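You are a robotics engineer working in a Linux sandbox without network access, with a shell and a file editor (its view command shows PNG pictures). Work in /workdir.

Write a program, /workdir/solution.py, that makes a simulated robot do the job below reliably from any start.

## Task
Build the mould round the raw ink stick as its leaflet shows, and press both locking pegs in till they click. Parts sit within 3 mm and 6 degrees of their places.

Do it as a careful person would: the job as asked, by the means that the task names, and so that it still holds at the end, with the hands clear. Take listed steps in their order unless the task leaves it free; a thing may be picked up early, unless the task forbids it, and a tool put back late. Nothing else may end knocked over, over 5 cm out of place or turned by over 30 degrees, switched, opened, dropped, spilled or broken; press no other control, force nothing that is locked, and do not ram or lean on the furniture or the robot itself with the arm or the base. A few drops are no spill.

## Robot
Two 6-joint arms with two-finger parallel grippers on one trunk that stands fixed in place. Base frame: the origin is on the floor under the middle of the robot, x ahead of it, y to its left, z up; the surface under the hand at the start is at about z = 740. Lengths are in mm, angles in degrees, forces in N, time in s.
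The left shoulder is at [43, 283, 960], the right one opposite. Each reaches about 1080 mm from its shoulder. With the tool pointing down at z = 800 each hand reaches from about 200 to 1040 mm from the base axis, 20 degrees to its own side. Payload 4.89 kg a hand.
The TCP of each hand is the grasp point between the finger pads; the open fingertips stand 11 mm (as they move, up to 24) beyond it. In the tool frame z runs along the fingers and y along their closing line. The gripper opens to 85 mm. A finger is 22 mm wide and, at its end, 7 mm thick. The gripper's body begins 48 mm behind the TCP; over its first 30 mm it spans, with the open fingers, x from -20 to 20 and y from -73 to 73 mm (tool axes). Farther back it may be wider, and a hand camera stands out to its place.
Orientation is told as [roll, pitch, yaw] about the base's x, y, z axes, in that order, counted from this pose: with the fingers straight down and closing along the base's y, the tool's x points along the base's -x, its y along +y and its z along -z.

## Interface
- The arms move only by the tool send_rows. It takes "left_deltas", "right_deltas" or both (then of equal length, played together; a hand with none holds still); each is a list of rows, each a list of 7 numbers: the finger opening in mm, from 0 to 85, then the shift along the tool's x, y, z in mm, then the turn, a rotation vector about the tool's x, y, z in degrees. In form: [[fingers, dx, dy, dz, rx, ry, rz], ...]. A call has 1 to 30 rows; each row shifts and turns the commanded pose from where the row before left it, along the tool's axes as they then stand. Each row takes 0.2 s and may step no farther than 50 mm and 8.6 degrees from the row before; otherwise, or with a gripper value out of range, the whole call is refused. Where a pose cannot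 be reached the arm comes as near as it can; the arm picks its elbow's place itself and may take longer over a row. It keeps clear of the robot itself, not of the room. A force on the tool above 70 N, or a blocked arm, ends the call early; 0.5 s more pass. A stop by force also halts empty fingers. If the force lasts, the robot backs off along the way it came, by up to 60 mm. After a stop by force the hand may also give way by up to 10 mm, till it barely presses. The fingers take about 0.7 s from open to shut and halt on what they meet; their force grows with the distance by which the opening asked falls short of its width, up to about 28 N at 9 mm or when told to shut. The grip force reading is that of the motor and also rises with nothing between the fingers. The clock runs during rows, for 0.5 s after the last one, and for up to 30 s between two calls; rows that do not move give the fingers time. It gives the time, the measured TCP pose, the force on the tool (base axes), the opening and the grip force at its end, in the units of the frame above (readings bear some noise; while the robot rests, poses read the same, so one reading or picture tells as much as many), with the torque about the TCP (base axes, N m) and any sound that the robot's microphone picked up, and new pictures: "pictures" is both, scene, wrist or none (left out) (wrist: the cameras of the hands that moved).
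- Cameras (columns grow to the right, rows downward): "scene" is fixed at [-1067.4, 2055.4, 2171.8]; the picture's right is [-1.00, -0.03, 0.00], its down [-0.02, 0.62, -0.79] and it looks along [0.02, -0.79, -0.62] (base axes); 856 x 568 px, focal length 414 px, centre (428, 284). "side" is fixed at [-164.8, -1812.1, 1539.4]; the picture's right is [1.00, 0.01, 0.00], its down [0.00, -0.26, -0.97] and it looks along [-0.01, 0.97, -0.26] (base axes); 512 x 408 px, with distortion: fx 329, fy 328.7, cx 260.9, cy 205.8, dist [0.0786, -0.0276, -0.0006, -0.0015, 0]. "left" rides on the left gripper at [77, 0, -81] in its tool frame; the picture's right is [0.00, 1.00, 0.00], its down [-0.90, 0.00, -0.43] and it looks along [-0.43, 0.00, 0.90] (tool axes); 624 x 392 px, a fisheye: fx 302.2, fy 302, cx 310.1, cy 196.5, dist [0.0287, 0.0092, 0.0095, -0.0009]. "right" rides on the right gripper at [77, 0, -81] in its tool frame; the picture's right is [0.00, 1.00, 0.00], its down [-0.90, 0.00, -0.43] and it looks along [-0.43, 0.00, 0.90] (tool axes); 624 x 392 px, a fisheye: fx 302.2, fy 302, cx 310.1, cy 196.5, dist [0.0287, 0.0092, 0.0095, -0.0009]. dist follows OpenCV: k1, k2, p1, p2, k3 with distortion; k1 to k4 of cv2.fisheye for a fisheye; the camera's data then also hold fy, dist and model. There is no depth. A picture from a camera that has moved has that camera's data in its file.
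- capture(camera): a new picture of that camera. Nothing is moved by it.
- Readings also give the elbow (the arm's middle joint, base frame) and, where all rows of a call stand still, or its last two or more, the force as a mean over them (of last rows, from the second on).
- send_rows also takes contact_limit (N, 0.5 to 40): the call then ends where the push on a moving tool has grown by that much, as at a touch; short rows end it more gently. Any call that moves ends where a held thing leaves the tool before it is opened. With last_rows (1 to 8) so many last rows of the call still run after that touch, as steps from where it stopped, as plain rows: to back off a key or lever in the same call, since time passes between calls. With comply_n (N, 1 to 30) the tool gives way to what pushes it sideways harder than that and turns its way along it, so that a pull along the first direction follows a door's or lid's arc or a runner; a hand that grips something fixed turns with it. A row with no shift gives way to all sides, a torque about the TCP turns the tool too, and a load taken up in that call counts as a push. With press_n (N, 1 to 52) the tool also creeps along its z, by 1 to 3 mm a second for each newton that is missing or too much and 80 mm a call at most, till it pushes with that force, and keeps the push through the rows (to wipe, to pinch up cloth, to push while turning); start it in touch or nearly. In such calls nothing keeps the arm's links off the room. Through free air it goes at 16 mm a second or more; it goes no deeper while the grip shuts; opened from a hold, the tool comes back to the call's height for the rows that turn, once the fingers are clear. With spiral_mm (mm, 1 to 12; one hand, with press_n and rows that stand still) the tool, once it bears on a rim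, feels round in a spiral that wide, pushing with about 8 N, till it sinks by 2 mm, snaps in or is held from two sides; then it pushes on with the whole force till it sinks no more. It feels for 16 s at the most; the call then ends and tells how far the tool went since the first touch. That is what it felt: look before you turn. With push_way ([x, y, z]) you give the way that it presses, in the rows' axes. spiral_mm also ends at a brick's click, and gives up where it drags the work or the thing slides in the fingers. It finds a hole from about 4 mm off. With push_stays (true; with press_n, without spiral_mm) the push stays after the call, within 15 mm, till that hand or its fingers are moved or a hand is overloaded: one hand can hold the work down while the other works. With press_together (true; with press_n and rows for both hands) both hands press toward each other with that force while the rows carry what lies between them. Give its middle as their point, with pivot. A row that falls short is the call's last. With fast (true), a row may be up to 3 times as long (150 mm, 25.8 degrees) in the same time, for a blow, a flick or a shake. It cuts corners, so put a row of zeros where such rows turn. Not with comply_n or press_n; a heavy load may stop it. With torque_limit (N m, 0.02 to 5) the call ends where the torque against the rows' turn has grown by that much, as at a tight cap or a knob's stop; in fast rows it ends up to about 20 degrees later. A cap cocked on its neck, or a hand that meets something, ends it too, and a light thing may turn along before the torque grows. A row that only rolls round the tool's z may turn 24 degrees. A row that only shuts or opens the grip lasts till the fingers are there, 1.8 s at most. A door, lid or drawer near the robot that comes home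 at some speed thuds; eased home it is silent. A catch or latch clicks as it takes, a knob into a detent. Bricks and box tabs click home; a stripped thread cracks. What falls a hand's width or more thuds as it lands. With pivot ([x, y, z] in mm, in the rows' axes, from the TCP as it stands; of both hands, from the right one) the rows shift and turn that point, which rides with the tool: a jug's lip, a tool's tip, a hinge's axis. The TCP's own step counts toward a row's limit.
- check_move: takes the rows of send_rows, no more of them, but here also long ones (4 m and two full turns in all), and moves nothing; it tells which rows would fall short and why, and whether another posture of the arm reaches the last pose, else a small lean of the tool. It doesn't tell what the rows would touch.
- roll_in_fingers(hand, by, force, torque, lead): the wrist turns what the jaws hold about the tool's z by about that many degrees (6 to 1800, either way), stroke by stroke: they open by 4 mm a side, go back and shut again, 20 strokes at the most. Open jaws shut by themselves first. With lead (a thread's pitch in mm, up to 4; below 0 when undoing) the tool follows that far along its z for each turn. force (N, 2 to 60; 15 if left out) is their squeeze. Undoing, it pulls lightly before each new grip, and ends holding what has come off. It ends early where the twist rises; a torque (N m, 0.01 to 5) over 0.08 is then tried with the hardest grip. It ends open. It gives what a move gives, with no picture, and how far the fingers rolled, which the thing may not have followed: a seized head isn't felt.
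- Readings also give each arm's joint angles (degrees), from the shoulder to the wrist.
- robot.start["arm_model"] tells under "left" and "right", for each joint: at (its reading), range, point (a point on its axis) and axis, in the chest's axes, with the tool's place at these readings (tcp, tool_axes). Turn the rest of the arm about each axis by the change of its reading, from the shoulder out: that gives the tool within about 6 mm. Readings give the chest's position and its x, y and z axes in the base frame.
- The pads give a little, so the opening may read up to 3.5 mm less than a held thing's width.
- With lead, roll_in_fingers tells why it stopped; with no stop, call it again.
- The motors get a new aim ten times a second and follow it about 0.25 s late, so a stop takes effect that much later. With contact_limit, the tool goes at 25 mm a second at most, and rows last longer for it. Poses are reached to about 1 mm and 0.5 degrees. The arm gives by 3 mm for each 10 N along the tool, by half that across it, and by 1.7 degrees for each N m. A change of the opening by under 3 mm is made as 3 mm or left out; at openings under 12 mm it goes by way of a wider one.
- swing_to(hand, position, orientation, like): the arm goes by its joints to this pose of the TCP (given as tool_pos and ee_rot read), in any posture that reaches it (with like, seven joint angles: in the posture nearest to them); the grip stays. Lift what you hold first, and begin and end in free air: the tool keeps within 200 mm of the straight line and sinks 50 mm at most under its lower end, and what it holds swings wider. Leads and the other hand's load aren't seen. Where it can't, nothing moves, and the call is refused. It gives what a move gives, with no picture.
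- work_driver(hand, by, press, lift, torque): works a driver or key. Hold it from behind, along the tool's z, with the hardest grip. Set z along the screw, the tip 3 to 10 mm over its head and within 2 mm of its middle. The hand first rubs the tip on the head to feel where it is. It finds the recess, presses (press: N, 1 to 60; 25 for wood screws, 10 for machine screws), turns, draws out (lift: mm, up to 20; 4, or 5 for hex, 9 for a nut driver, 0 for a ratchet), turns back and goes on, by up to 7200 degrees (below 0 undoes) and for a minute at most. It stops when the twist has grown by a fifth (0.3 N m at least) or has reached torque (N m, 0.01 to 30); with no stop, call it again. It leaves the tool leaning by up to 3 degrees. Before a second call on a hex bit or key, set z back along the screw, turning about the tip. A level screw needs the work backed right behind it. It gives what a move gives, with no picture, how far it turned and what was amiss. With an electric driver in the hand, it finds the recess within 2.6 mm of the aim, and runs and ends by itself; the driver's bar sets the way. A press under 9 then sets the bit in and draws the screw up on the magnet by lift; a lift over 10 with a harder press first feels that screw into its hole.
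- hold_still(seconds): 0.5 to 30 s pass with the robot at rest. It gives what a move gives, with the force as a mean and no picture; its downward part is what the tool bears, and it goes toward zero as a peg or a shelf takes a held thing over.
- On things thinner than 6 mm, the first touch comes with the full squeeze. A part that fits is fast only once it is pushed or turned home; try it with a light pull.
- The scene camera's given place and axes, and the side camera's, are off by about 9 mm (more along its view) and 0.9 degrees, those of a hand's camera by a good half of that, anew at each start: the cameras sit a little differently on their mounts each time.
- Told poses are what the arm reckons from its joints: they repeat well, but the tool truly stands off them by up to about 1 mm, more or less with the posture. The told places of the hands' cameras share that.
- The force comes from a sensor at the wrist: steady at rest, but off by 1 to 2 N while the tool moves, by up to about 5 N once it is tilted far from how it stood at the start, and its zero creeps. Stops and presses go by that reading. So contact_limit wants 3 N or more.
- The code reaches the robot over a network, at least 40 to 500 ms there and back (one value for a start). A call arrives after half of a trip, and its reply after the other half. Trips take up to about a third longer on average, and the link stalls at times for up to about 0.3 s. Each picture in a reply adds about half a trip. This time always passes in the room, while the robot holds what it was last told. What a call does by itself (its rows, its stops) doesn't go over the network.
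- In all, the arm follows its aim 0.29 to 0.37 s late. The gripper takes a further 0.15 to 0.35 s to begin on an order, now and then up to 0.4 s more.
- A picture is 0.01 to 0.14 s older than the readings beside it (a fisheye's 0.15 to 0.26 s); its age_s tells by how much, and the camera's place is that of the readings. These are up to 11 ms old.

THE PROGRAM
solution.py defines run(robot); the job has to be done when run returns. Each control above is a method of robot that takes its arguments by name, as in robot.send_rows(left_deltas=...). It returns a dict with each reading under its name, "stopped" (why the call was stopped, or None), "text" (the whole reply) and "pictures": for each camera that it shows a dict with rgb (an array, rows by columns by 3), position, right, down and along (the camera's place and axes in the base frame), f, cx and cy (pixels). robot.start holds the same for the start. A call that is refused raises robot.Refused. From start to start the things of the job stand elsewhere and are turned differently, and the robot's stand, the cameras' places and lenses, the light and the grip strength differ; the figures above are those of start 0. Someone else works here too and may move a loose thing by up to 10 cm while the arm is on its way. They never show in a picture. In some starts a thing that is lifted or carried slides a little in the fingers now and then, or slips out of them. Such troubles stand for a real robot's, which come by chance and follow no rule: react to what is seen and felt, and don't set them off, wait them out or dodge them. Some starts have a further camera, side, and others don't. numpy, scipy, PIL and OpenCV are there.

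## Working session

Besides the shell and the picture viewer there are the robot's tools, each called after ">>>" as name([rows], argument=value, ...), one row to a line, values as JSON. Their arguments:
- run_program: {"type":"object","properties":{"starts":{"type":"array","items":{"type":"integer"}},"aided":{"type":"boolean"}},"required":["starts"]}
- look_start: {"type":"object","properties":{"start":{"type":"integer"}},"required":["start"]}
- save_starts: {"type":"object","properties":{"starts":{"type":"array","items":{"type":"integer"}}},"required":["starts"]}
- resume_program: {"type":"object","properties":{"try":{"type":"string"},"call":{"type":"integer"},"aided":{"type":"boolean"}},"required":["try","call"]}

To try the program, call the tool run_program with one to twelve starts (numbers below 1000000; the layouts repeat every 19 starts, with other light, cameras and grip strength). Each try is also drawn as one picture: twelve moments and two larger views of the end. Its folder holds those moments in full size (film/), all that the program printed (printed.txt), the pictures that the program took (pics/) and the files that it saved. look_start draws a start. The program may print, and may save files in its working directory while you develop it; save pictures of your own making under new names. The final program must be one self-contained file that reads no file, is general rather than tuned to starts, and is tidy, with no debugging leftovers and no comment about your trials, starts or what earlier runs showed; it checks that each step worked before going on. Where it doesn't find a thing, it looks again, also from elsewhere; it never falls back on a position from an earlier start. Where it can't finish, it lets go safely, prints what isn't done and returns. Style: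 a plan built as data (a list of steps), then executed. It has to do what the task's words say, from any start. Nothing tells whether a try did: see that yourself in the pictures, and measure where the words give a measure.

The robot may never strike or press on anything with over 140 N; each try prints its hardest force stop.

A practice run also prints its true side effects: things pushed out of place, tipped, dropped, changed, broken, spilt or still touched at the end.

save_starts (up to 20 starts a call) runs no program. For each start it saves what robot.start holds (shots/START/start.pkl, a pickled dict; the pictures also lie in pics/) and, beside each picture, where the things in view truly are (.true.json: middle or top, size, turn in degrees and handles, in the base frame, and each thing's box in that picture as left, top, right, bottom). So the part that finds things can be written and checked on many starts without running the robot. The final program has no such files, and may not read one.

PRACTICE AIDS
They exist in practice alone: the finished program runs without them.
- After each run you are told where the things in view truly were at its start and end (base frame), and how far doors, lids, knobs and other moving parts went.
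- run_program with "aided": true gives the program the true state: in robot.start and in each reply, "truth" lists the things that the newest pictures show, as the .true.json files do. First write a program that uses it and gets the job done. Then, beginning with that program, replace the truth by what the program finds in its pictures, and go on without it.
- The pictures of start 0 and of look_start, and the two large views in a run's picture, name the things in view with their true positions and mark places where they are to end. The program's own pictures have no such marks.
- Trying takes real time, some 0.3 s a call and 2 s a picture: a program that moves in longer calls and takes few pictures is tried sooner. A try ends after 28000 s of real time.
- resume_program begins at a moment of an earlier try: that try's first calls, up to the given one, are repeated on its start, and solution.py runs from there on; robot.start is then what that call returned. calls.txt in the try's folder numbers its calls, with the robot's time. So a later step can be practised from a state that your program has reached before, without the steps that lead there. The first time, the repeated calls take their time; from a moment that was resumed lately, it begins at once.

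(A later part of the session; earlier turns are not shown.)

>>> run_program(starts=[91005,91011,91012,91013,91014,91015,91016,91017,91018,91019])

```text
start 91005: the program ran to its end; ended at 774 s after 266 calls; force stops 0; side effects: none; picture: runs/063_start91005/film.png
truly, at the start (base frame, mm): carved die middle [566.0, 314.0, 746.0], turned 49.0 degrees; end block middle [681.0, 257.0, 754.0], turned 15.0 degrees; side cheek middle [572.0, -2.0, 754.0], turned -87.0 degrees; end block middle [755.0, 219.0, 754.0], turned 140.0 degrees; side cheek middle [766.0, -38.0, 754.0], turned -92.0 degrees; raw ink stick middle [738.0, 329.0, 746.0], turned -110.0 degrees; red pressing block middle [506.0, 56.0, 749.0], turned 133.0 degrees; mould yoke middle [552.0, 150.0, 746.0], turned 13.0 degrees; blue locking peg middle [633.0, -223.0, 750.0], turned 166.0 degrees; blue locking peg middle [619.0, 37.0, 749.0], turned 108.0 degrees; peg holder middle [567.0, -148.0, 756.0], turned -90.0 degrees; brass brush cap middle [620.0, 535.0, 761.0], turned -90.0 degrees; cork stopper middle [697.0, 537.0, 751.0], turned -90.0 degrees; pocket brush middle [539.0, 585.0, 752.0], turned 0.0 degrees; brush rest middle [540.0, 600.0, 746.0], turned -90.0 degrees; white mixing dish middle [620.0, 612.0, 749.0], turned -90.0 degrees
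truly, at the end (base frame, mm): carved die middle [697.0, 50.0, 766.0], turned 90.0 degrees; end block middle [697.0, 103.0, 774.0], turned 180.0 degrees; side cheek middle [718.0, 50.0, 774.0], turned -90.0 degrees; end block middle [697.0, -3.0, 774.0], turned 90.0 degrees; side cheek middle [676.0, 50.0, 774.0], turned -90.0 degrees; red pressing block middle [697.0, 50.0, 793.0], turned -90.0 degrees; mould yoke middle [697.0, 50.0, 809.0], turned -90.0 degrees; blue locking peg middle [697.0, -33.0, 811.0], turned -152.0 degrees; blue locking peg middle [697.0, 133.0, 811.0], turned 156.0 degrees; pocket brush middle [539.0, 585.0, 752.0], turned 0.0 degrees; brush rest middle [540.0, 600.0, 746.0], turned -90.0 degrees; blue-bound cane middle [525.0, -655.0, 755.0], turned -179.0 degrees; brass brush cap middle [620.0, 535.0, 761.0], turned -90.0 degrees; white-bound cane middle [571.0, -655.0, 755.0], turned -179.0 degrees; cane rest middle [592.0, -655.0, 746.0], turned -90.0 degrees; white mixing dish middle [620.0, 612.0, 749.0], turned -90.0 degrees

start 91011: the program ran to its end; ended at 788 s after 288 calls; force stops 0; side effects: none; picture: runs/063_start91011/film.png
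truly, at the start (base frame, mm): carved die middle [616.0, 249.0, 746.0], turned -67.0 degrees; end block middle [601.0, 29.0, 754.0], turned -156.0 degrees; side cheek middle [550.0, -144.0, 754.0], turned 175.0 degrees; end block middle [506.0, 218.0, 754.0], turned -63.0 degrees; side cheek middle [717.0, -295.0, 754.0], turned 2.0 degrees; raw ink stick middle [764.0, -11.0, 746.0], turned 104.0 degrees; red pressing block middle [545.0, -33.0, 749.0], turned 15.0 degrees; mould yoke middle [492.0, -276.0, 746.0], turned 85.0 degrees; blue locking peg middle [519.0, 130.0, 749.0], turned 139.0 degrees; blue locking peg middle [615.0, -362.0, 749.0], turned 82.0 degrees; peg holder middle [567.0, -298.0, 756.0], turned -90.0 degrees; brass brush cap middle [620.0, 385.0, 761.0], turned -90.0 degrees; cork stopper middle [697.0, 387.0, 751.0], turned -90.0 degrees; mould leaflet middle [903.0, -100.0, 873.0], turned -90.0 degrees; teal water pot middle [697.0, 465.0, 761.0], turned -90.0 degrees; pocket brush middle [539.0, 435.0, 752.0], turned 0.0 degrees
truly, at the end (base frame, mm): carved die middle [697.0, -100.0, 766.0], turned 90.0 degrees; end block middle [697.0, -47.0, 774.0], turned 180.0 degrees; side cheek middle [718.0, -100.0, 774.0], turned -90.0 degrees; end block middle [697.0, -152.0, 774.0], turned 90.0 degrees; side cheek middle [677.0, -99.0, 774.0], turned -90.0 degrees; raw ink stick middle [697.0, -100.0, 778.0], turned 90.0 degrees; red pressing block middle [697.0, -100.0, 793.0], turned -90.0 degrees; mould yoke middle [697.0, -99.0, 809.0], turned 90.0 degrees; blue locking peg middle [697.0, -183.0, 811.0], turned 154.0 degrees; blue locking peg middle [697.0, -17.0, 811.0], turned 180.0 degrees; brush rest middle [540.0, 450.0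, 746.0], turned -90.0 degrees; white mixing dish middle [620.0, 462.0, 749.0], turned -90.0 degrees; brass brush cap middle [620.0, 385.0, 761.0], turned -90.0 degrees; peg holder middle [567.0, -298.0, 756.0], turned -90.0 degrees; paint block middle [662.0, 630.0, 753.0], turned -90.0 degrees; blue-bound cane middle [525.0, -805.0, 755.0], turned -179.0 degrees
set the second end block: the end block does not lie as it did
lay the yoke on the posts: the yoke does not lie as it did

start 91012: the program ran to its end; ended at 832 s after 285 calls; force stops 0; side effects: none; picture: runs/063_start91012/film.png
truly, at the start (base frame, mm): carved die middle [597.0, 198.0, 746.0], turned -158.0 degrees; end block middle [716.0, 195.0, 754.0], turned -169.0 degrees; side cheek middle [749.0, -159.0, 754.0], turned 93.0 degrees; end block middle [644.0, 349.0, 754.0], turned 43.0 degrees; side cheek middle [657.0, -256.0, 754.0], turned 49.0 degrees; raw ink stick middle [516.0, 287.0, 746.0], turned 48.0 degrees; red pressing block middle [784.0, 370.0, 749.0], turned 12.0 degrees; mould yoke middle [554.0, 70.0, 746.0], turned -157.0 degrees; blue locking peg middle [638.0, 290.0, 749.0], turned -173.0 degrees; blue locking peg middle [678.0, -117.0, 749.0], turned -63.0 degrees; peg holder middle [567.0, -148.0, 756.0], turned -90.0 degrees; brass brush cap middle [620.0, 535.0, 761.0], turned -90.0 degrees; cork stopper middle [697.0, 537.0, 751.0], turned -90.0 degrees; mould leaflet middle [893.0, 74.0, 873.0], turned -92.0 degrees; pocket brush middle [539.0, 585.0, 752.0], turned 0.0 degrees; brush rest middle [540.0, 600.0, 746.0], turned -90.0 degrees
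truly, at the end (base frame, mm): carved die middle [697.0, 50.0, 766.0], turned 90.0 degrees; end block middle [697.0, -3.0, 774.0], turned 0.0 degrees; side cheek middle [677.0, 50.0, 774.0], turned 90.0 degrees; end block middle [697.0, 103.0, 774.0], turned 180.0 degrees; side cheek middle [718.0, 50.0, 774.0], turned -90.0 degrees; red pressing block middle [698.0, 51.0, 793.0], turned -90.0 degrees; mould yoke middle [697.0, 50.0, 809.0], turned -90.0 degrees; blue locking peg middle [697.0, 133.0, 811.0], turned 179.0 degrees; blue locking peg middle [697.0, -33.0, 811.0], turned -166.0 degrees; pocket brush middle [539.0, 585.0, 752.0], turned 0.0 degrees; brush rest middle [540.0, 600.0, 746.0], turned -90.0 degrees; blue-bound cane middle [525.0, -655.0, 755.0], turned -179.0 degrees; brass brush cap middle [620.0, 535.0, 761.0], turned -90.0 degrees; white-bound cane middle [571.0, -655.0, 755.0], turned -179.0 degrees; cane rest middle [592.0, -655.0, 746.0], turned -90.0 degrees; white mixing dish middle [620.0, 612.0, 749.0], turned -90.0 degrees
lay the yoke on the posts: the yoke does not lie as it did

start 91013: the program ran to its end; ended at 792 s after 270 calls; force stops 0; side effects: none; picture: runs/063_start91013/film.png
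truly, at the start (base frame, mm): carved die middle [679.0, 339.0, 746.0], turned 40.0 degrees; end block middle [530.0, 227.0, 754.0], turned 111.0 degrees; side cheek middle [740.0, -293.0, 754.0], turned -49.0 degrees; end block middle [476.0, 5.0, 754.0], turned -178.0 degrees; side cheek middle [725.0, -179.0, 754.0], turned -29.0 degrees; raw ink stick middle [529.0, 165.0, 746.0], turned 13.0 degrees; red pressing block middle [734.0, 187.0, 749.0], turned -89.0 degrees; mould yoke middle [600.0, 121.0, 746.0], turned 89.0 degrees; blue locking peg middle [542.0, -57.0, 749.0], turned 179.0 degrees; blue locking peg middle [510.0, -298.0, 749.0], turned -163.0 degrees; peg holder middle [567.0, -198.0, 756.0], turned -90.0 degrees; brass brush cap middle [620.0, 485.0, 761.0], turned -90.0 degrees; cork stopper middle [697.0, 487.0, 751.0], turned -90.0 degrees; teal water pot middle [697.0, 565.0, 761.0], turned -90.0 degrees; white mixing dish middle [620.0, 562.0, 749.0], turned -90.0 degrees; pocket brush middle [539.0, 535.0, 752.0], turned 0.0 degrees
truly, at the end (base frame, mm): carved die middle [697.0, 0.0, 766.0], turned 90.0 degrees; end block middle [697.0, 53.0, 774.0], turned 90.0 degrees; side cheek middle [676.0, 1.0, 774.0], turned -90.0 degrees; end block middle [697.0, -53.0, 774.0], turned 180.0 degrees; side cheek middle [718.0, 1.0, 774.0], turned -90.0 degrees; raw ink stick middle [697.0, 0.0, 778.0], turned -90.0 degrees; red pressing block middle [698.0, 0.0, 793.0], turned -90.0 degrees; mould yoke middle [697.0, 1.0, 809.0], turned 90.0 degrees; blue locking peg middle [697.0, 83.0, 811.0], turned -168.0 degrees; blue locking peg middle [697.0, -83.0, 811.0], turned 149.0 degrees; brush rest middle [540.0, 550.0, 746.0], turned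 -90.0 degrees; blue-bound cane middle [525.0, -705.0, 755.0], turned -179.0 degrees; white mixing dish middle [620.0, 562.0, 749.0], turned -90.0 degrees; white-bound cane middle [571.0, -705.0, 755.0], turned -179.0 degrees; cane rest middle [592.0, -705.0, 746.0], turned -90.0 degrees; red-bound cane middle [617.0, -705.0, 755.0], turned -179.0 degrees
set the second end block: the end block does not lie as it did

start 91014: the program ran to its end; ended at 1540 s after 521 calls; force stops 0; side effects: none; picture: runs/063_start91014/film.png
truly, at the start (base frame, mm): carved die middle [799.0, 251.0, 746.0], turned 121.0 degrees; end block middle [719.0, 329.0, 754.0], turned -174.0 degrees; side cheek middle [791.0, -134.0, 754.0], turned 110.0 degrees; end block middle [647.0, 263.0, 754.0], turned -117.0 degrees; side cheek middle [772.0, -235.0, 754.0], turned -177.0 degrees; raw ink stick middle [676.0, 399.0, 746.0], turned 122.0 degrees; red pressing block middle [724.0, 226.0, 749.0], turned -65.0 degrees; mould yoke middle [587.0, 129.0, 746.0], turned 44.0 degrees; blue locking peg middle [561.0, -6.0, 749.0], turned -139.0 degrees; blue locking peg middle [827.0, 41.0, 749.0], turned -169.0 degrees; peg holder middle [617.0, -148.0, 756.0], turned -90.0 degrees; brass brush cap middle [670.0, 535.0, 761.0], turned -90.0 degrees; pocket brush middle [589.0, 585.0, 752.0], turned 0.0 degrees; brush rest middle [590.0, 600.0, 746.0], turned -90.0 degrees; cork stopper middle [747.0, 537.0, 751.0], turned -90.0 degrees; white mixing dish middle [670.0, 612.0, 749.0], turned -90.0 degrees
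truly, at the end (base frame, mm): carved die middle [747.0, 50.0, 766.0], turned -90.0 degrees; end block middle [747.0, -3.0, 774.0], turned -180.0 degrees; side cheek middle [726.0, 50.0, 774.0], turned 90.0 degrees; end block middle [747.0, 103.0, 774.0], turned 0.0 degrees; side cheek middle [768.0, 50.0, 774.0], turned 90.0 degrees; raw ink stick middle [749.0, 51.0, 778.0], turned -90.0 degrees; red pressing block middle [748.0, 49.0, 793.0], turned 90.0 degrees; mould yoke middle [747.0, 49.0, 809.0], turned -90.0 degrees; blue locking peg middle [747.0, -33.0, 811.0], turned -169.0 degrees; blue locking peg middle [747.0, 133.0, 811.0], turned 147.0 degrees; pocket brush middle [589.0, 585.0, 752.0], turned 0.0 degrees; blue-bound cane middle [575.0, -655.0, 755.0], turned -179.0 degrees; brush rest middle [590.0, 600.0, 746.0], turned -90.0 degrees; white-bound cane middle [621.0, -655.0, 755.0], turned -179.0 degrees; cane rest middle [642.0, -655.0, 746.0], turned -90.0 degrees; white mixing dish middle [670.0, 612.0, 749.0], turned -90.0 degrees
put in the ink stick: the ink stick did not stay in its seat
put in the ink stick: the fingers missed the ink stick
put in the ink stick: the fingers missed the ink stick
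put in the ink stick: the fingers missed the ink stick
put in the ink stick: the fingers missed the ink stick
put in the ink stick: the fingers missed the ink stick
put in the ink stick: the fingers missed the ink stick
put in the ink stick: the fingers missed the ink stick
put in the ink stick: the fingers missed the ink stick
put in the ink stick: the fingers missed the ink stick
put in the ink stick: the fingers missed the ink stick
put in the ink stick: the fingers missed the ink stick
put in the ink stick: the fingers missed the ink stick
put in the ink stick: the fingers missed the ink stick

start 91015: the program ran to its end; ended at 732 s after 259 calls; force stops 0; side effects: none; picture: runs/063_start91015/film.png
truly, at the start (base frame, mm): carved die middle [571.0, 216.0, 746.0], turned 38.0 degrees; end block middle [818.0, -34.0, 754.0], turned -35.0 degrees; side cheek middle [740.0, -147.0, 754.0], turned 2.0 degrees; end block middle [545.0, 80.0, 754.0], turned -139.0 degrees; side cheek middle [814.0, -262.0, 754.0], turned 174.0 degrees; raw ink stick middle [733.0, 292.0, 746.0], turned -67.0 degrees; red pressing block middle [799.0, 237.0, 749.0], turned -89.0 degrees; mould yoke middle [624.0, -2.0, 746.0], turned -99.0 degrees; blue locking peg middle [662.0, 210.0, 749.0], turned 97.0 degrees; blue locking peg middle [712.0, -260.0, 749.0], turned -56.0 degrees; peg holder middle [617.0, -198.0, 756.0], turned -90.0 degrees; brass brush cap middle [670.0, 485.0, 761.0], turned -90.0 degrees; pocket brush middle [589.0, 535.0, 752.0], turned 0.0 degrees; brush rest middle [590.0, 550.0, 746.0], turned -90.0 degrees; cork stopper middle [747.0, 487.0, 751.0], turned -90.0 degrees
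truly, at the end (base frame, mm): carved die middle [747.0, 0.0, 766.0], turned 90.0 degrees; end block middle [747.0, 53.0, 774.0], turned 90.0 degrees; side cheek middle [726.0, 0.0, 774.0], turned 90.0 degrees; end block middle [747.0, -53.0, 774.0], turned 0.0 degrees; side cheek middle [768.0, 0.0, 774.0], turned -90.0 degrees; raw ink stick middle [748.0, 0.0, 778.0], turned 90.0 degrees; red pressing block middle [747.0, 0.0, 793.0], turned -90.0 degrees; mould yoke middle [747.0, 0.0, 809.0], turned -90.0 degrees; blue locking peg middle [747.0, -83.0, 811.0], turned 168.0 degrees; blue locking peg middle [747.0, 83.0, 811.0], turned 164.0 degrees; pocket brush middle [589.0, 535.0, 752.0], turned 0.0 degrees; brush rest middle [590.0, 550.0, 746.0], turned -90.0 degrees; blue-bound cane middle [575.0, -705.0, 755.0], turned -179.0 degrees; brass brush cap middle [670.0, 485.0, 761.0], turned -90.0 degrees; white mixing dish middle [670.0, 562.0, 749.0], turned -90.0 degrees; white-bound cane middle [621.0, -705.0, 755.0], turned -179.0 degrees

start 91016: the program ran to its end; ended at 781 s after 268 calls; force stops 0; side effects: none; picture: runs/063_start91016/film.png
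truly, at the start (base frame, mm): carved die middle [665.0, 303.0, 746.0], turned 136.0 degrees; end block middle [769.0, 338.0, 754.0], turned 35.0 degrees; side cheek middle [725.0, -139.0, 754.0], turned -91.0 degrees; end block middle [853.0, 312.0, 754.0], turned -55.0 degrees; side cheek middle [722.0, 9.0, 754.0], turned -85.0 degrees; raw ink stick middle [737.0, 235.0, 746.0], turned 7.0 degrees; red pressing block middle [844.0, 226.0, 749.0], turned 131.0 degrees; mould yoke middle [647.0, 31.0, 746.0], turned -97.0 degrees; blue locking peg middle [782.0, -159.0, 749.0], turned -94.0 degrees; blue locking peg middle [804.0, -222.0, 749.0], turned 89.0 degrees; peg holder middle [667.0, -148.0, 756.0], turned -90.0 degrees; brass brush cap middle [720.0, 535.0, 761.0], turned -90.0 degrees; pocket brush middle [639.0, 585.0, 752.0], turned 0.0 degrees; cork stopper middle [797.0, 537.0, 751.0], turned -90.0 degrees; brush rest middle [640.0, 600.0, 746.0], turned -90.0 degrees
truly, at the end (base frame, mm): carved die middle [797.0, 50.0, 766.0], turned 90.0 degrees; end block middle [797.0, -3.0, 774.0], turned -180.0 degrees; side cheek middle [777.0, 50.0, 774.0], turned -90.0 degrees; end block middle [797.0, 103.0, 774.0], turned 90.0 degrees; side cheek middle [818.0, 50.0, 774.0], turned -90.0 degrees; raw ink stick middle [797.0, 50.0, 778.0], turned -90.0 degrees; red pressing block middle [797.0, 51.0, 793.0], turned 90.0 degrees; mould yoke middle [797.0, 50.0, 809.0], turned -90.0 degrees; blue locking peg middle [797.0, -33.0, 811.0], turned -170.0 degrees; blue locking peg middle [797.0, 133.0, 811.0], turned -179.0 degrees; pocket brush middle [639.0, 585.0, 752.0], turned 0.0 degrees; blue-bound cane middle [625.0, -655.0, 755.0], turned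 -179.0 degrees; brush rest middle [640.0, 600.0, 746.0], turned -90.0 degrees; white-bound cane middle [671.0, -655.0, 755.0], turned -179.0 degrees; brass brush cap middle [720.0, 535.0, 761.0], turned -90.0 degrees; cane rest middle [692.0, -655.0, 746.0], turned -90.0 degrees

start 91017: the program ran to its end; ended at 948 s after 309 calls; force stops 0; side effects: none; picture: runs/063_start91017/film.png
truly, at the start (base frame, mm): carved die middle [579.0, 208.0, 746.0], turned -81.0 degrees; end block middle [534.0, 28.0, 754.0], turned -113.0 degrees; side cheek middle [672.0, -254.0, 754.0], turned -31.0 degrees; end block middle [480.0, 59.0, 754.0], turned -108.0 degrees; side cheek middle [511.0, -240.0, 754.0], turned 91.0 degrees; raw ink stick middle [663.0, 176.0, 746.0], turned 71.0 degrees; red pressing block middle [774.0, 208.0, 749.0], turned -75.0 degrees; mould yoke middle [599.0, -101.0, 746.0], turned -102.0 degrees; blue locking peg middle [723.0, 64.0, 749.0], turned 61.0 degrees; blue locking peg middle [512.0, -350.0, 749.0], turned 121.0 degrees; brass brush cap middle [620.0, 385.0, 761.0], turned -90.0 degrees; peg holder middle [567.0, -298.0, 756.0], turned -90.0 degrees; cork stopper middle [697.0, 387.0, 751.0], turned -90.0 degrees; pocket brush middle [539.0, 435.0, 752.0], turned 0.0 degrees; brush rest middle [540.0, 450.0, 746.0], turned -90.0 degrees; white mixing dish middle [620.0, 462.0, 749.0], turned -90.0 degrees
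truly, at the end (base frame, mm): carved die middle [697.0, -100.0, 766.0], turned -90.0 degrees; end block middle [697.0, -47.0, 774.0], turned 0.0 degrees; side cheek middle [677.0, -100.0, 774.0], turned -90.0 degrees; end block middle [697.0, -153.0, 774.0], turned -180.0 degrees; side cheek middle [718.0, -100.0, 774.0], turned 90.0 degrees; raw ink stick middle [697.0, -100.0, 778.0], turned -90.0 degrees; red pressing block middle [697.0, -99.0, 793.0], turned -90.0 degrees; mould yoke middle [697.0, -100.0, 809.0], turned 90.0 degrees; blue locking peg middle [697.0, -183.0, 811.0], turned 153.0 degrees; blue locking peg middle [697.0, -17.0, 811.0], turned -11.0 degrees; pocket brush middle [539.0, 435.0, 752.0], turned 0.0 degrees; brush rest middle [540.0, 450.0, 746.0], turned -90.0 degrees; white mixing dish middle [620.0, 462.0, 749.0], turned -90.0 degrees; brass brush cap middle [620.0, 385.0, 761.0], turned -90.0 degrees; peg holder middle [567.0, -298.0, 756.0], turned -90.0 degrees; paint block middle [662.0, 630.0, 753.0], turned -90.0 degrees
lay the carved die on its pins: the carved die slipped from the fingers
stick the first peg in: the locking peg slipped from the fingers

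start 91018: the program ran to its end; ended at 795 s after 290 calls; force stops 0; side effects: none; picture: runs/063_start91018/film.png
truly, at the start (base frame, mm): carved die middle [591.0, 134.0, 746.0], turned 0.0 degrees; end block middle [491.0, 121.0, 754.0], turned -171.0 degrees; side cheek middle [738.0, -224.0, 754.0], turned -114.0 degrees; end block middle [604.0, -130.0, 754.0], turned 9.0 degrees; side cheek middle [668.0, -348.0, 754.0], turned 14.0 degrees; raw ink stick middle [699.0, 269.0, 746.0], turned 144.0 degrees; red pressing block middle [709.0, 149.0, 749.0], turned -113.0 degrees; mould yoke middle [544.0, -2.0, 746.0], turned 35.0 degrees; blue locking peg middle [501.0, -139.0, 749.0], turned -115.0 degrees; blue locking peg middle [661.0, -172.0, 749.0], turned 162.0 degrees; peg holder middle [567.0, -248.0, 756.0], turned -90.0 degrees; mould leaflet middle [896.0, -68.0, 873.0], turned -88.0 degrees
truly, at the end (base frame, mm): carved die middle [697.0, -50.0, 766.0], turned -90.0 degrees; end block middle [697.0, -103.0, 774.0], turned -180.0 degrees; side cheek middle [718.0, -50.0, 774.0], turned -90.0 degrees; end block middle [697.0, 3.0, 774.0], turned 0.0 degrees; side cheek middle [676.0, -50.0, 774.0], turned -90.0 degrees; raw ink stick middle [697.0, -49.0, 778.0], turned 91.0 degrees; red pressing block middle [698.0, -50.0, 793.0], turned -90.0 degrees; mould yoke middle [697.0, -50.0, 809.0], turned 90.0 degrees; blue locking peg middle [697.0, -133.0, 811.0], turned -170.0 degrees; blue locking peg middle [697.0, 33.0, 811.0], turned -163.0 degrees; pocket brush middle [539.0, 485.0, 752.0], turned 0.0 degrees; brush rest middle [540.0, 500.0, 746.0], turned -90.0 degrees; brass brush cap middle [620.0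, 435.0, 761.0], turned -90.0 degrees; white mixing dish middle [620.0, 512.0, 749.0], turned -90.0 degrees; blue-bound cane middle [525.0, -755.0, 755.0], turned -179.0 degrees; white-bound cane middle [571.0, -755.0, 755.0], turned -179.0 degrees
lay the yoke on the posts: the yoke slipped from the fingers

start 91019: the program ran to its end; ended at 946 s after 318 calls; force stops 0; side effects: none; picture: runs/063_start91019/film.png
truly, at the start (base frame, mm): carved die middle [570.0, 300.0, 746.0], turned 9.0 degrees; end block middle [690.0, 408.0, 754.0], turned -44.0 degrees; side cheek middle [676.0, -68.0, 754.0], turned -29.0 degrees; end block middle [602.0, 53.0, 754.0], turned -67.0 degrees; side cheek middle [552.0, -213.0, 754.0], turned 35.0 degrees; raw ink stick middle [555.0, 391.0, 746.0], turned 108.0 degrees; red pressing block middle [721.0, 302.0, 749.0], turned -144.0 degrees; mould yoke middle [537.0, 134.0, 746.0], turned -101.0 degrees; blue locking peg middle [856.0, -156.0, 750.0], turned -174.0 degrees; blue locking peg middle [784.0, -150.0, 749.0], turned -143.0 degrees; peg holder middle [567.0, -98.0, 756.0], turned -90.0 degrees; mould leaflet middle [893.0, 117.0, 873.0], turned -88.0 degrees; brass brush cap middle [620.0, 585.0, 761.0], turned -90.0 degrees; cork stopper middle [697.0, 587.0, 751.0], turned -90.0 degrees
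truly, at the end (base frame, mm): carved die middle [697.0, 100.0, 766.0], turned 90.0 degrees; end block middle [697.0, 152.0, 774.0], turned -90.0 degrees; side cheek middle [676.0, 100.0, 774.0], turned -90.0 degrees; end block middle [697.0, 47.0, 774.0], turned -90.0 degrees; side cheek middle [718.0, 100.0, 774.0], turned 90.0 degrees; raw ink stick middle [698.0, 100.0, 778.0], turned -91.0 degrees; red pressing block middle [697.0, 99.0, 793.0], turned -90.0 degrees; mould yoke middle [698.0, 100.0, 809.0], turned 90.0 degrees; blue locking peg middle [697.0, 183.0, 811.0], turned -154.0 degrees; blue locking peg middle [697.0, 17.0, 811.0], turned 146.0 degrees; blue-bound cane middle [525.0, -605.0, 755.0], turned -179.0 degrees; pocket brush middle [539.0, 635.0, 752.0], turned 0.0 degrees; white-bound cane middle [571.0, -605.0, 755.0], turned -179.0 degrees; brush rest middle [540.0, 650.0, 746.0], turned -90.0 degrees; brass brush cap middle [620.0, 585.0, 761.0], turned -90.0 degrees; cane rest middle [592.0, -605.0, 746.0], turned -90.0 degrees
set the first side cheek: the side cheek slipped from the fingers
```

```bash
cd /workdir && L=runs/063_start91014/log.txt; n=$(grep -n "fit \[put in the ink" $L | head -1 | cut -d: -f1); tail -n +$n $L | grep -v "measure take_stock\|  stock\|reviewed\|  view" | cut -c1-230 | head -60; echo ...; tail -n +$n $L | grep "located\|> take\|  grip\|> drag\|> clear\|!!" | cut -c1-200 | sed -n 8,200p | head -90
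```

```text
> fit [put in the ink stick]
> take [left, ink stick:1.00@[678.1, 397.4, 746.0, 0.0, -0.0, 121.8], grasp(w22.0 m0 c0 [0.0, 0.0, 23.4, 0.0, -0.0, 180.0])]
  measure take ink stick:1.00@[677.3, 397.2, 746.0, -0.0, 0.0, 121.7] from [678.1, 397.4, 746.0, 0.0, -0.0, 121.8]
  send t=415.9 {'contact_limit': 7} -> None [] at [676.8, 397.3, 769.8, 0.2, -0.2, -58.4] aimz 769.3 F [0.2, 0.1, 0.2] open 31.3
  grip 0.0 -> 21.8 force 32.7
  hyp ['0.97 [0.2, -0.3, -24.0, -0.0, 0.1, -180.0]', '0.89 [0.2, -0.3, -23.6, -0.0, 0.1, -180.0]', '0.73 [-0.1, -0.3, -23.3, -0.0, 0.1, -180.0]', '0.72 [0.3, -0.3, -24.0, -0.0, 1.0, -180.0]']
  held ink stick:1.00@[0.2, -0.3, -24.0, -0.0, 0.1, -180.0]
  taken ink stick:1.00@[0.2, -0.3, -24.0, -0.0, 0.1, -180.0]
> line_up [left, put in the ink stick, [0.0, 0.0]]
  hyp ['0.90 [0.2, -0.3, -23.9, -0.0, 0.1, 180.0]', '0.78 [0.2, -0.3, -23.7, -0.0, 0.1, 180.0]', '0.73 [0.1, -0.3, -23.5, -0.0, 0.1, 180.0]', '0.68 [0.3, -0.3, -23.8, -0.0, 1.0, 180.0]']
  held ink stick:1.00@[0.2, -0.3, -23.9, -0.0, 0.1, 180.0]
  base [0.2, -0.3, -0.0, 0.0, 0.0, 0.0]
  approach miss [0.3, 0.1, -0.2, -0.1, 0.1, -0.0]
  hyp ['0.69 [0.2, -0.3, -23.9, -0.0, 0.1, -179.9]', '0.61 [0.2, -0.3, -23.8, 0.0, 0.1, -179.9]', '0.53 [0.1, -0.3, -23.5, 0.0, 0.1, -179.9]', '0.44 [0.2, -0.3, -23.7, 0.0, 0.7, -179.9]']
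  held ink stick:1.00@[0.2, -0.3, -23.9, -0.0, 0.1, -179.9]
  base [0.2, -0.1, 0.0, 0.0, 0.0, 0.1]
  send t=435.9 {'contact_limit': 10} -> None [] at [748.0, 49.5, 813.1, -0.3, 0.3, 90.0] aimz 813.0 F [0.4, 0.4, 2.5] open 21.8
  grip 29.8 -> 30.3 force 0.0
  base [0.3, -0.2, -0.0, -0.0, 0.0, 0.1]
  measure fit ink stick:0.39@[747.4, 49.1, 778.6, -0.2, 0.1, 92.8] from [748.2, 49.4, 778.6, -0.2, 0.1, 90.1]
> review [[view56, view57, view58, view59, view60]]
  located ink stick:0.65@[746.5, 47.5, 786.7, -175.1, 0.3, -89.9] in [view56, view57, view58, view59, view60] (5s) TRUE []
!! put in the ink stick: the ink stick did not stay in its seat
> recover [put in the ink stick]
> hunt [ink stick:1.00@[768.6, 106.0, 883.8, 0.1, -14.9, -110.3]]
  located ink stick:0.30@[750.3, 50.4, 785.1, 7.6, 0.1, 90.0] in [view61, view62, view63, view64, view65] (4s) TRUE []
> review [[view61, view62, view63, view64, view65]]
> fit [put in the ink stick]
> take [left, ink stick:0.65@[746.5, 47.5, 786.7, -175.1, 0.3, -89.9], grasp(w77.0 m1 c20 [0.0, 0.0, -15.3, 180.0, -0.0, -90.0])]
  measure take ink stick:0.80@[748.1, 46.5, 786.7, -175.1, 0.3, -89.4] from [746.5, 47.5, 786.7, -175.1, 0.3, -89.9]
  send t=519.1 {'contact_limit': 7} -> None [] at [746.3, 46.7, 801.3, 0.3, -5.0, 0.5] aimz 801.9 F [-0.2, 0.5, 0.8] open 84.7
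  grip 0.0 -> 0.0 force 23.0
!! put in the ink stick: the fingers missed the ink stick
> recover [put in the ink stick]
  grip 8.0 -> 8.2 force 0.0
> hunt [ink stick:0.65@[746.5, 47.5, 786.7, -175.1, 0.3, -89.9]]
  located ink stick:0.65@[750.0, 51.2, 784.1, -132.1, 0.1, -89.9] in [view67, view68, view69, view70, view71] (3s) TRUE []
> note [ink stick:0.65@[750.0, 51.2, 784.1, -132.1, 0.1, -89.9]]
> review [[view67, view68, view69, view70, view71]]
> fit [put in the ink stick]
> take [left, ink stick:0.65@[750.0, 51.2, 784.1, 47.9, 0.1, -89.9], grasp(w77.0 m1 c44 [0.0, 14.5, 12.8, 0.0, 65.0, 90.0])]
  measure take ink stick:0.79@[748.1, 51.8, 784.1, 47.9, 0.1, -89.8] from [750.0, 51.2, 784.1, 47.9, 0.1, -89.9]
  send t=571.9 {'contact_limit': 7} -> None [] at [748.3, 51.5, 803.2, 0.2, 16.9, 0.1] aimz 803.4 F [1.0, -0.1, 0.8] open 85.3
  grip 0.0 -> 0.0 force 23.0
!! put in the ink stick: the fingers missed the ink stick
> recover [put in the ink stick]
  grip 8.0 -> 8.2 force 0.2
> hunt [ink stick:0.65@[750.0, 51.2, 784.1, 47.9, 0.1, -89.9]]
  located ink stick:0.65@[746.8, 47.9, 786.9, -178.9, 0.3, -90.0] in [view73, view74, view75, view76, view77] (9s) TRUE []
> note [ink stick:0.65@[746.8, 47.9, 786.9, -178.9, 0.3, -90.0]]
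> review [[view73, view74, view75, view76, view77]]
> clear_round [ink stick:0.65@[746.8, 47.9, 786.9, 1.1, 0.3, -90.0]]
> drag [ink stick:0.65@[746.8, 47.9, 786.9, 1.1, 0.3, -90.0]]
> fit [put in the ink stick]
> take [left, ink stick:0.65@[746.8, 47.9, 786.9, 1.1, 0.3, -90.0], grasp(w77.0 m1 c25 [0.0, -7.0, 15.3, 0.0, -0.0, 90.0])]
  measure take ink stick:0.84@[748.3, 46.9, 786.7, 1.1, 0.3, -89.9] from [746.8, 47.9, 786.9, 1.1, 0.3, -90.0]
  send t=624.5 {'contact_limit': 7} -> None [] at [741.5, 46.9, 801.9, 0.1, -0.8, 0.2] aimz 802.0 F [-0.4, -0.2, 0.4] open 84.7
  grip 0.0 -> 0.0 force 7.6
!! put in the ink stick: the fingers missed the ink stick
> recover [put in the ink stick]
...
  grip 0.0 -> 0.0 force 23.0
!! put in the ink stick: the fingers missed the ink stick
  grip 8.0 -> 8.2 force 0.0
  located ink stick:0.65@[750.0, 51.2, 784.1, -132.1, 0.1, -89.9] in [view67, view68, view69, view70, view71] (3s) TRUE []
> take [left, ink stick:0.65@[750.0, 51.2, 784.1, 47.9, 0.1, -89.9], grasp(w77.0 m1 c44 [0.0, 14.5, 12.8, 0.0, 65.0, 90.0])]
  grip 0.0 -> 0.0 force 23.0
!! put in the ink stick: the fingers missed the ink stick
  grip 8.0 -> 8.2 force 0.2
  located ink stick:0.65@[746.8, 47.9, 786.9, -178.9, 0.3, -90.0] in [view73, view74, view75, view76, view77] (9s) TRUE []
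> clear_round [ink stick:0.65@[746.8, 47.9, 786.9, 1.1, 0.3, -90.0]]
> drag [ink stick:0.65@[746.8, 47.9, 786.9, 1.1, 0.3, -90.0]]
> take [left, ink stick:0.65@[746.8, 47.9, 786.9, 1.1, 0.3, -90.0], grasp(w77.0 m1 c25 [0.0, -7.0, 15.3, 0.0, -0.0, 90.0])]
  grip 0.0 -> 0.0 force 7.6
!! put in the ink stick: the fingers missed the ink stick
  grip 8.0 -> 7.1 force 0.0
  located ink stick:0.66@[746.8, 47.4, 786.6, -176.5, 0.5, -90.0] in [view79, view80, view81, view82, view83] (4s) TRUE []
> clear_round [ink stick:0.66@[746.8, 47.4, 786.6, 3.5, 0.5, -90.0]]
> drag [ink stick:0.66@[746.8, 47.4, 786.6, 3.5, 0.5, -90.0]]
> take [left, ink stick:0.66@[746.8, 47.4, 786.6, 3.5, 0.5, -90.0], grasp(w77.0 m1 c26 [0.0, 7.0, 15.3, 0.0, -0.0, 90.0])]
  grip 0.0 -> 0.0 force 22.8
!! put in the ink stick: the fingers missed the ink stick
  grip 8.0 -> 8.2 force 0.2
  located ink stick:0.66@[746.7, 48.1, 786.4, -171.9, 0.1, -90.0] in [view85, view86, view87, view88, view89] (4s) TRUE []
> clear_round [ink stick:0.66@[746.7, 48.1, 786.4, 8.1, 0.1, -90.0]]
> drag [ink stick:0.66@[746.7, 48.1, 786.4, 8.1, 0.1, -90.0]]
> take [left, ink stick:0.66@[746.7, 48.1, 786.4, 8.1, 0.1, -90.0], grasp(w77.0 m1 c23 [0.0, 4.0, 15.3, 0.0, -0.0, -90.0])]
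  grip 0.0 -> 0.0 force 22.9
!! put in the ink stick: the fingers missed the ink stick
  grip 8.0 -> 8.2 force 0.0
  located ink stick:0.64@[746.7, 47.6, 786.7, 173.7, -0.4, 90.1] in [view91, view92, view93, view94, view95] (4s) TRUE []
> clear_round [ink stick:0.64@[746.7, 47.6, 786.7, -6.3, -0.4, 90.1]]
> drag [ink stick:0.64@[746.7, 47.6, 786.7, -6.3, -0.4, 90.1]]
> take [left, ink stick:0.64@[746.7, 47.6, 786.7, -6.3, -0.4, 90.1], grasp(w77.0 m1 c20 [0.0, 0.0, 15.3, 0.0, -0.0, -90.0])]
  grip 0.0 -> 0.0 force 23.3
!! put in the ink stick: the fingers missed the ink stick
  grip 8.0 -> 8.2 force 0.1
  located ink stick:0.72@[750.2, 51.6, 784.1, 130.3, -0.4, 90.0] in [view97, view98, view99, view100, view101] (3s) TRUE []
> clear_round [ink stick:0.72@[750.2, 51.6, 784.1, 49.7, 0.4, -90.0]]
> drag [ink stick:0.72@[750.2, 51.6, 784.1, 49.7, 0.4, -90.0]]
> take [left, ink stick:0.72@[750.2, 51.6, 784.1, 49.7, 0.4, -90.0], grasp(w77.0 m1 c44 [0.0, 14.5, 12.8, 0.0, 65.0, 90.0])]
  grip 0.0 -> 0.0 force 23.2
!! put in the ink stick: the fingers missed the ink stick
  grip 8.0 -> 8.2 force 0.0
  located ink stick:0.66@[750.3, 51.3, 783.3, 42.5, 0.2, -89.7] in [view103, view104, view105, view106, view107] (3s) TRUE []
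> clear_round [ink stick:0.66@[750.3, 51.3, 783.3, 42.5, 0.2, -89.7]]
> drag [ink stick:0.66@[750.3, 51.3, 783.3, 42.5, 0.2, -89.7]]
> take [left, ink stick:0.66@[750.3, 51.3, 783.3, 42.5, 0.2, -89.7], grasp(w77.0 m1 c33 [0.0, 11.8, 13.8, 0.0, 45.0, 90.0])]
  grip 0.0 -> 0.0 force 23.1
!! put in the ink stick: the fingers missed the ink stick
  grip 8.0 -> 8.2 force 0.0
  located ink stick:0.63@[747.2, 51.3, 789.3, -157.9, -0.0, 89.9] in [view109, view110, view111, view112, view113] (3s) TRUE []
> clear_round [ink stick:0.63@[747.2, 51.3, 789.3, 22.1, -0.0, 89.9]]
> drag [ink stick:0.63@[747.2, 51.3, 789.3, 22.1, -0.0, 89.9]]
> take [left, ink stick:0.63@[747.2, 51.3, 789.3, 22.1, -0.0, 89.9], grasp(w77.0 m1 c26 [0.0, 9.8, 14.0, 0.0, -25.0, -90.0])]
  grip 0.0 -> 0.0 force 22.8
!! put in the ink stick: the fingers missed the ink stick
  grip 8.0 -> 8.2 force 0.0
  located ink stick:0.64@[747.1, 48.7, 786.6, -176.9, 0.0, -89.9] in [view115, view116, view117, view118, view119] (3s) TRUE []
> clear_round [ink stick:0.64@[747.1, 48.7, 786.6, 3.1, 0.0, -89.9]]
> drag [ink stick:0.64@[747.1, 48.7, 786.6, 3.1, 0.0, -89.9]]
> take [left, ink stick:0.64@[747.1, 48.7, 786.6, 3.1, 0.0, -89.9], grasp(w77.0 m1 c23 [0.0, -4.0, 15.3, 0.0, -0.0, -90.0])]
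  grip 0.0 -> 0.0 force 23.4
!! put in the ink stick: the fingers missed the ink stick
  grip 8.0 -> 7.5 force 0.0
  located ink stick:0.68@[747.1, 47.4, 786.4, -177.2, 0.6, -90.0] in [view121, view122, view123, view124, view125] (3s) TRUE []
> clear_round [ink stick:0.68@[747.1, 47.4, 786.4, 2.8, 0.6, -90.0]]
> drag [ink stick:0.68@[747.1, 47.4, 786.4, 2.8, 0.6, -90.0]]
> take [left, ink stick:0.68@[747.1, 47.4, 786.4, 2.8, 0.6, -90.0], grasp(w77.0 m1 c26 [0.0, 7.0, 15.3, 0.0, -0.0, 90.0])]
  grip 0.0 -> 0.0 force 22.7
!! put in the ink stick: the fingers missed the ink stick
  grip 8.0 -> 7.5 force 0.0
  located ink stick:0.65@[751.0, 49.8, 782.8, 58.8, -0.0, -90.0] in [view127, view128, view129, view130, view131] (3s) TRUE []
> clear_round [ink stick:0.65@[751.0, 49.8, 782.8, 58.8, -0.0, -90.0]]
> drag [ink stick:0.65@[751.0, 49.8, 782.8, 58.8, -0.0, -90.0]]
> take [left, ink stick:0.65@[751.0, 49.8, 782.8, 58.8, -0.0, -90.0], grasp(w77.0 m1 c44 [0.0, 14.5, 12.8, 0.0, 65.0, 90.0])]
  grip 0.0 -> 0.0 force 22.4
!! put in the ink stick: the fingers missed the ink stick
  grip 8.0 -> 8.2 force 0.1
  located ink stick:0.72@[747.4, 48.3, 786.4, 178.4, 0.2, 89.8] in [view133, view134, view135, view136, view137] (3s) TRUE []
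> clear_round [ink stick:0.72@[747.4, 48.3, 786.4, -1.6, 0.2, 89.8]]
> drag [ink stick:0.72@[747.4, 48.3, 786.4, -1.6, 0.2, 89.8]]
> take [left, ink stick:0.72@[747.4, 48.3, 786.4, -1.6, 0.2, 89.8], grasp(w77.0 m1 c25 [0.0, -7.0, 15.3, 0.0, -0.0, 90.0])]
  grip 0.0 -> 0.0 force 22.7
!! put in the ink stick: the fingers missed the ink stick
  grip 8.0 -> 8.2 force 0.3
  located ink stick:0.70@[748.2, 49.1, 778.9, -0.2, 0.1, 90.0] in [view139, view140, view141, view142, view143] (4s) TRUE []
> clear_round [ink stick:0.70@[748.2, 49.1, 778.9, -0.2, 0.1, 90.0]]
> drag [ink stick:0.70@[748.2, 49.1, 778.9, -0.2, 0.1, 90.0]]
> take [left, pressing block:0.95@[725.7, 224.6, 748.8, -0.0, 0.0, 114.8], grasp(w24.0 m0 c0 [0.0, 0.0, 21.8, 0.0, -0.0, 180.0])]
  grip 0.0 -> 23.5 force 33.3
```

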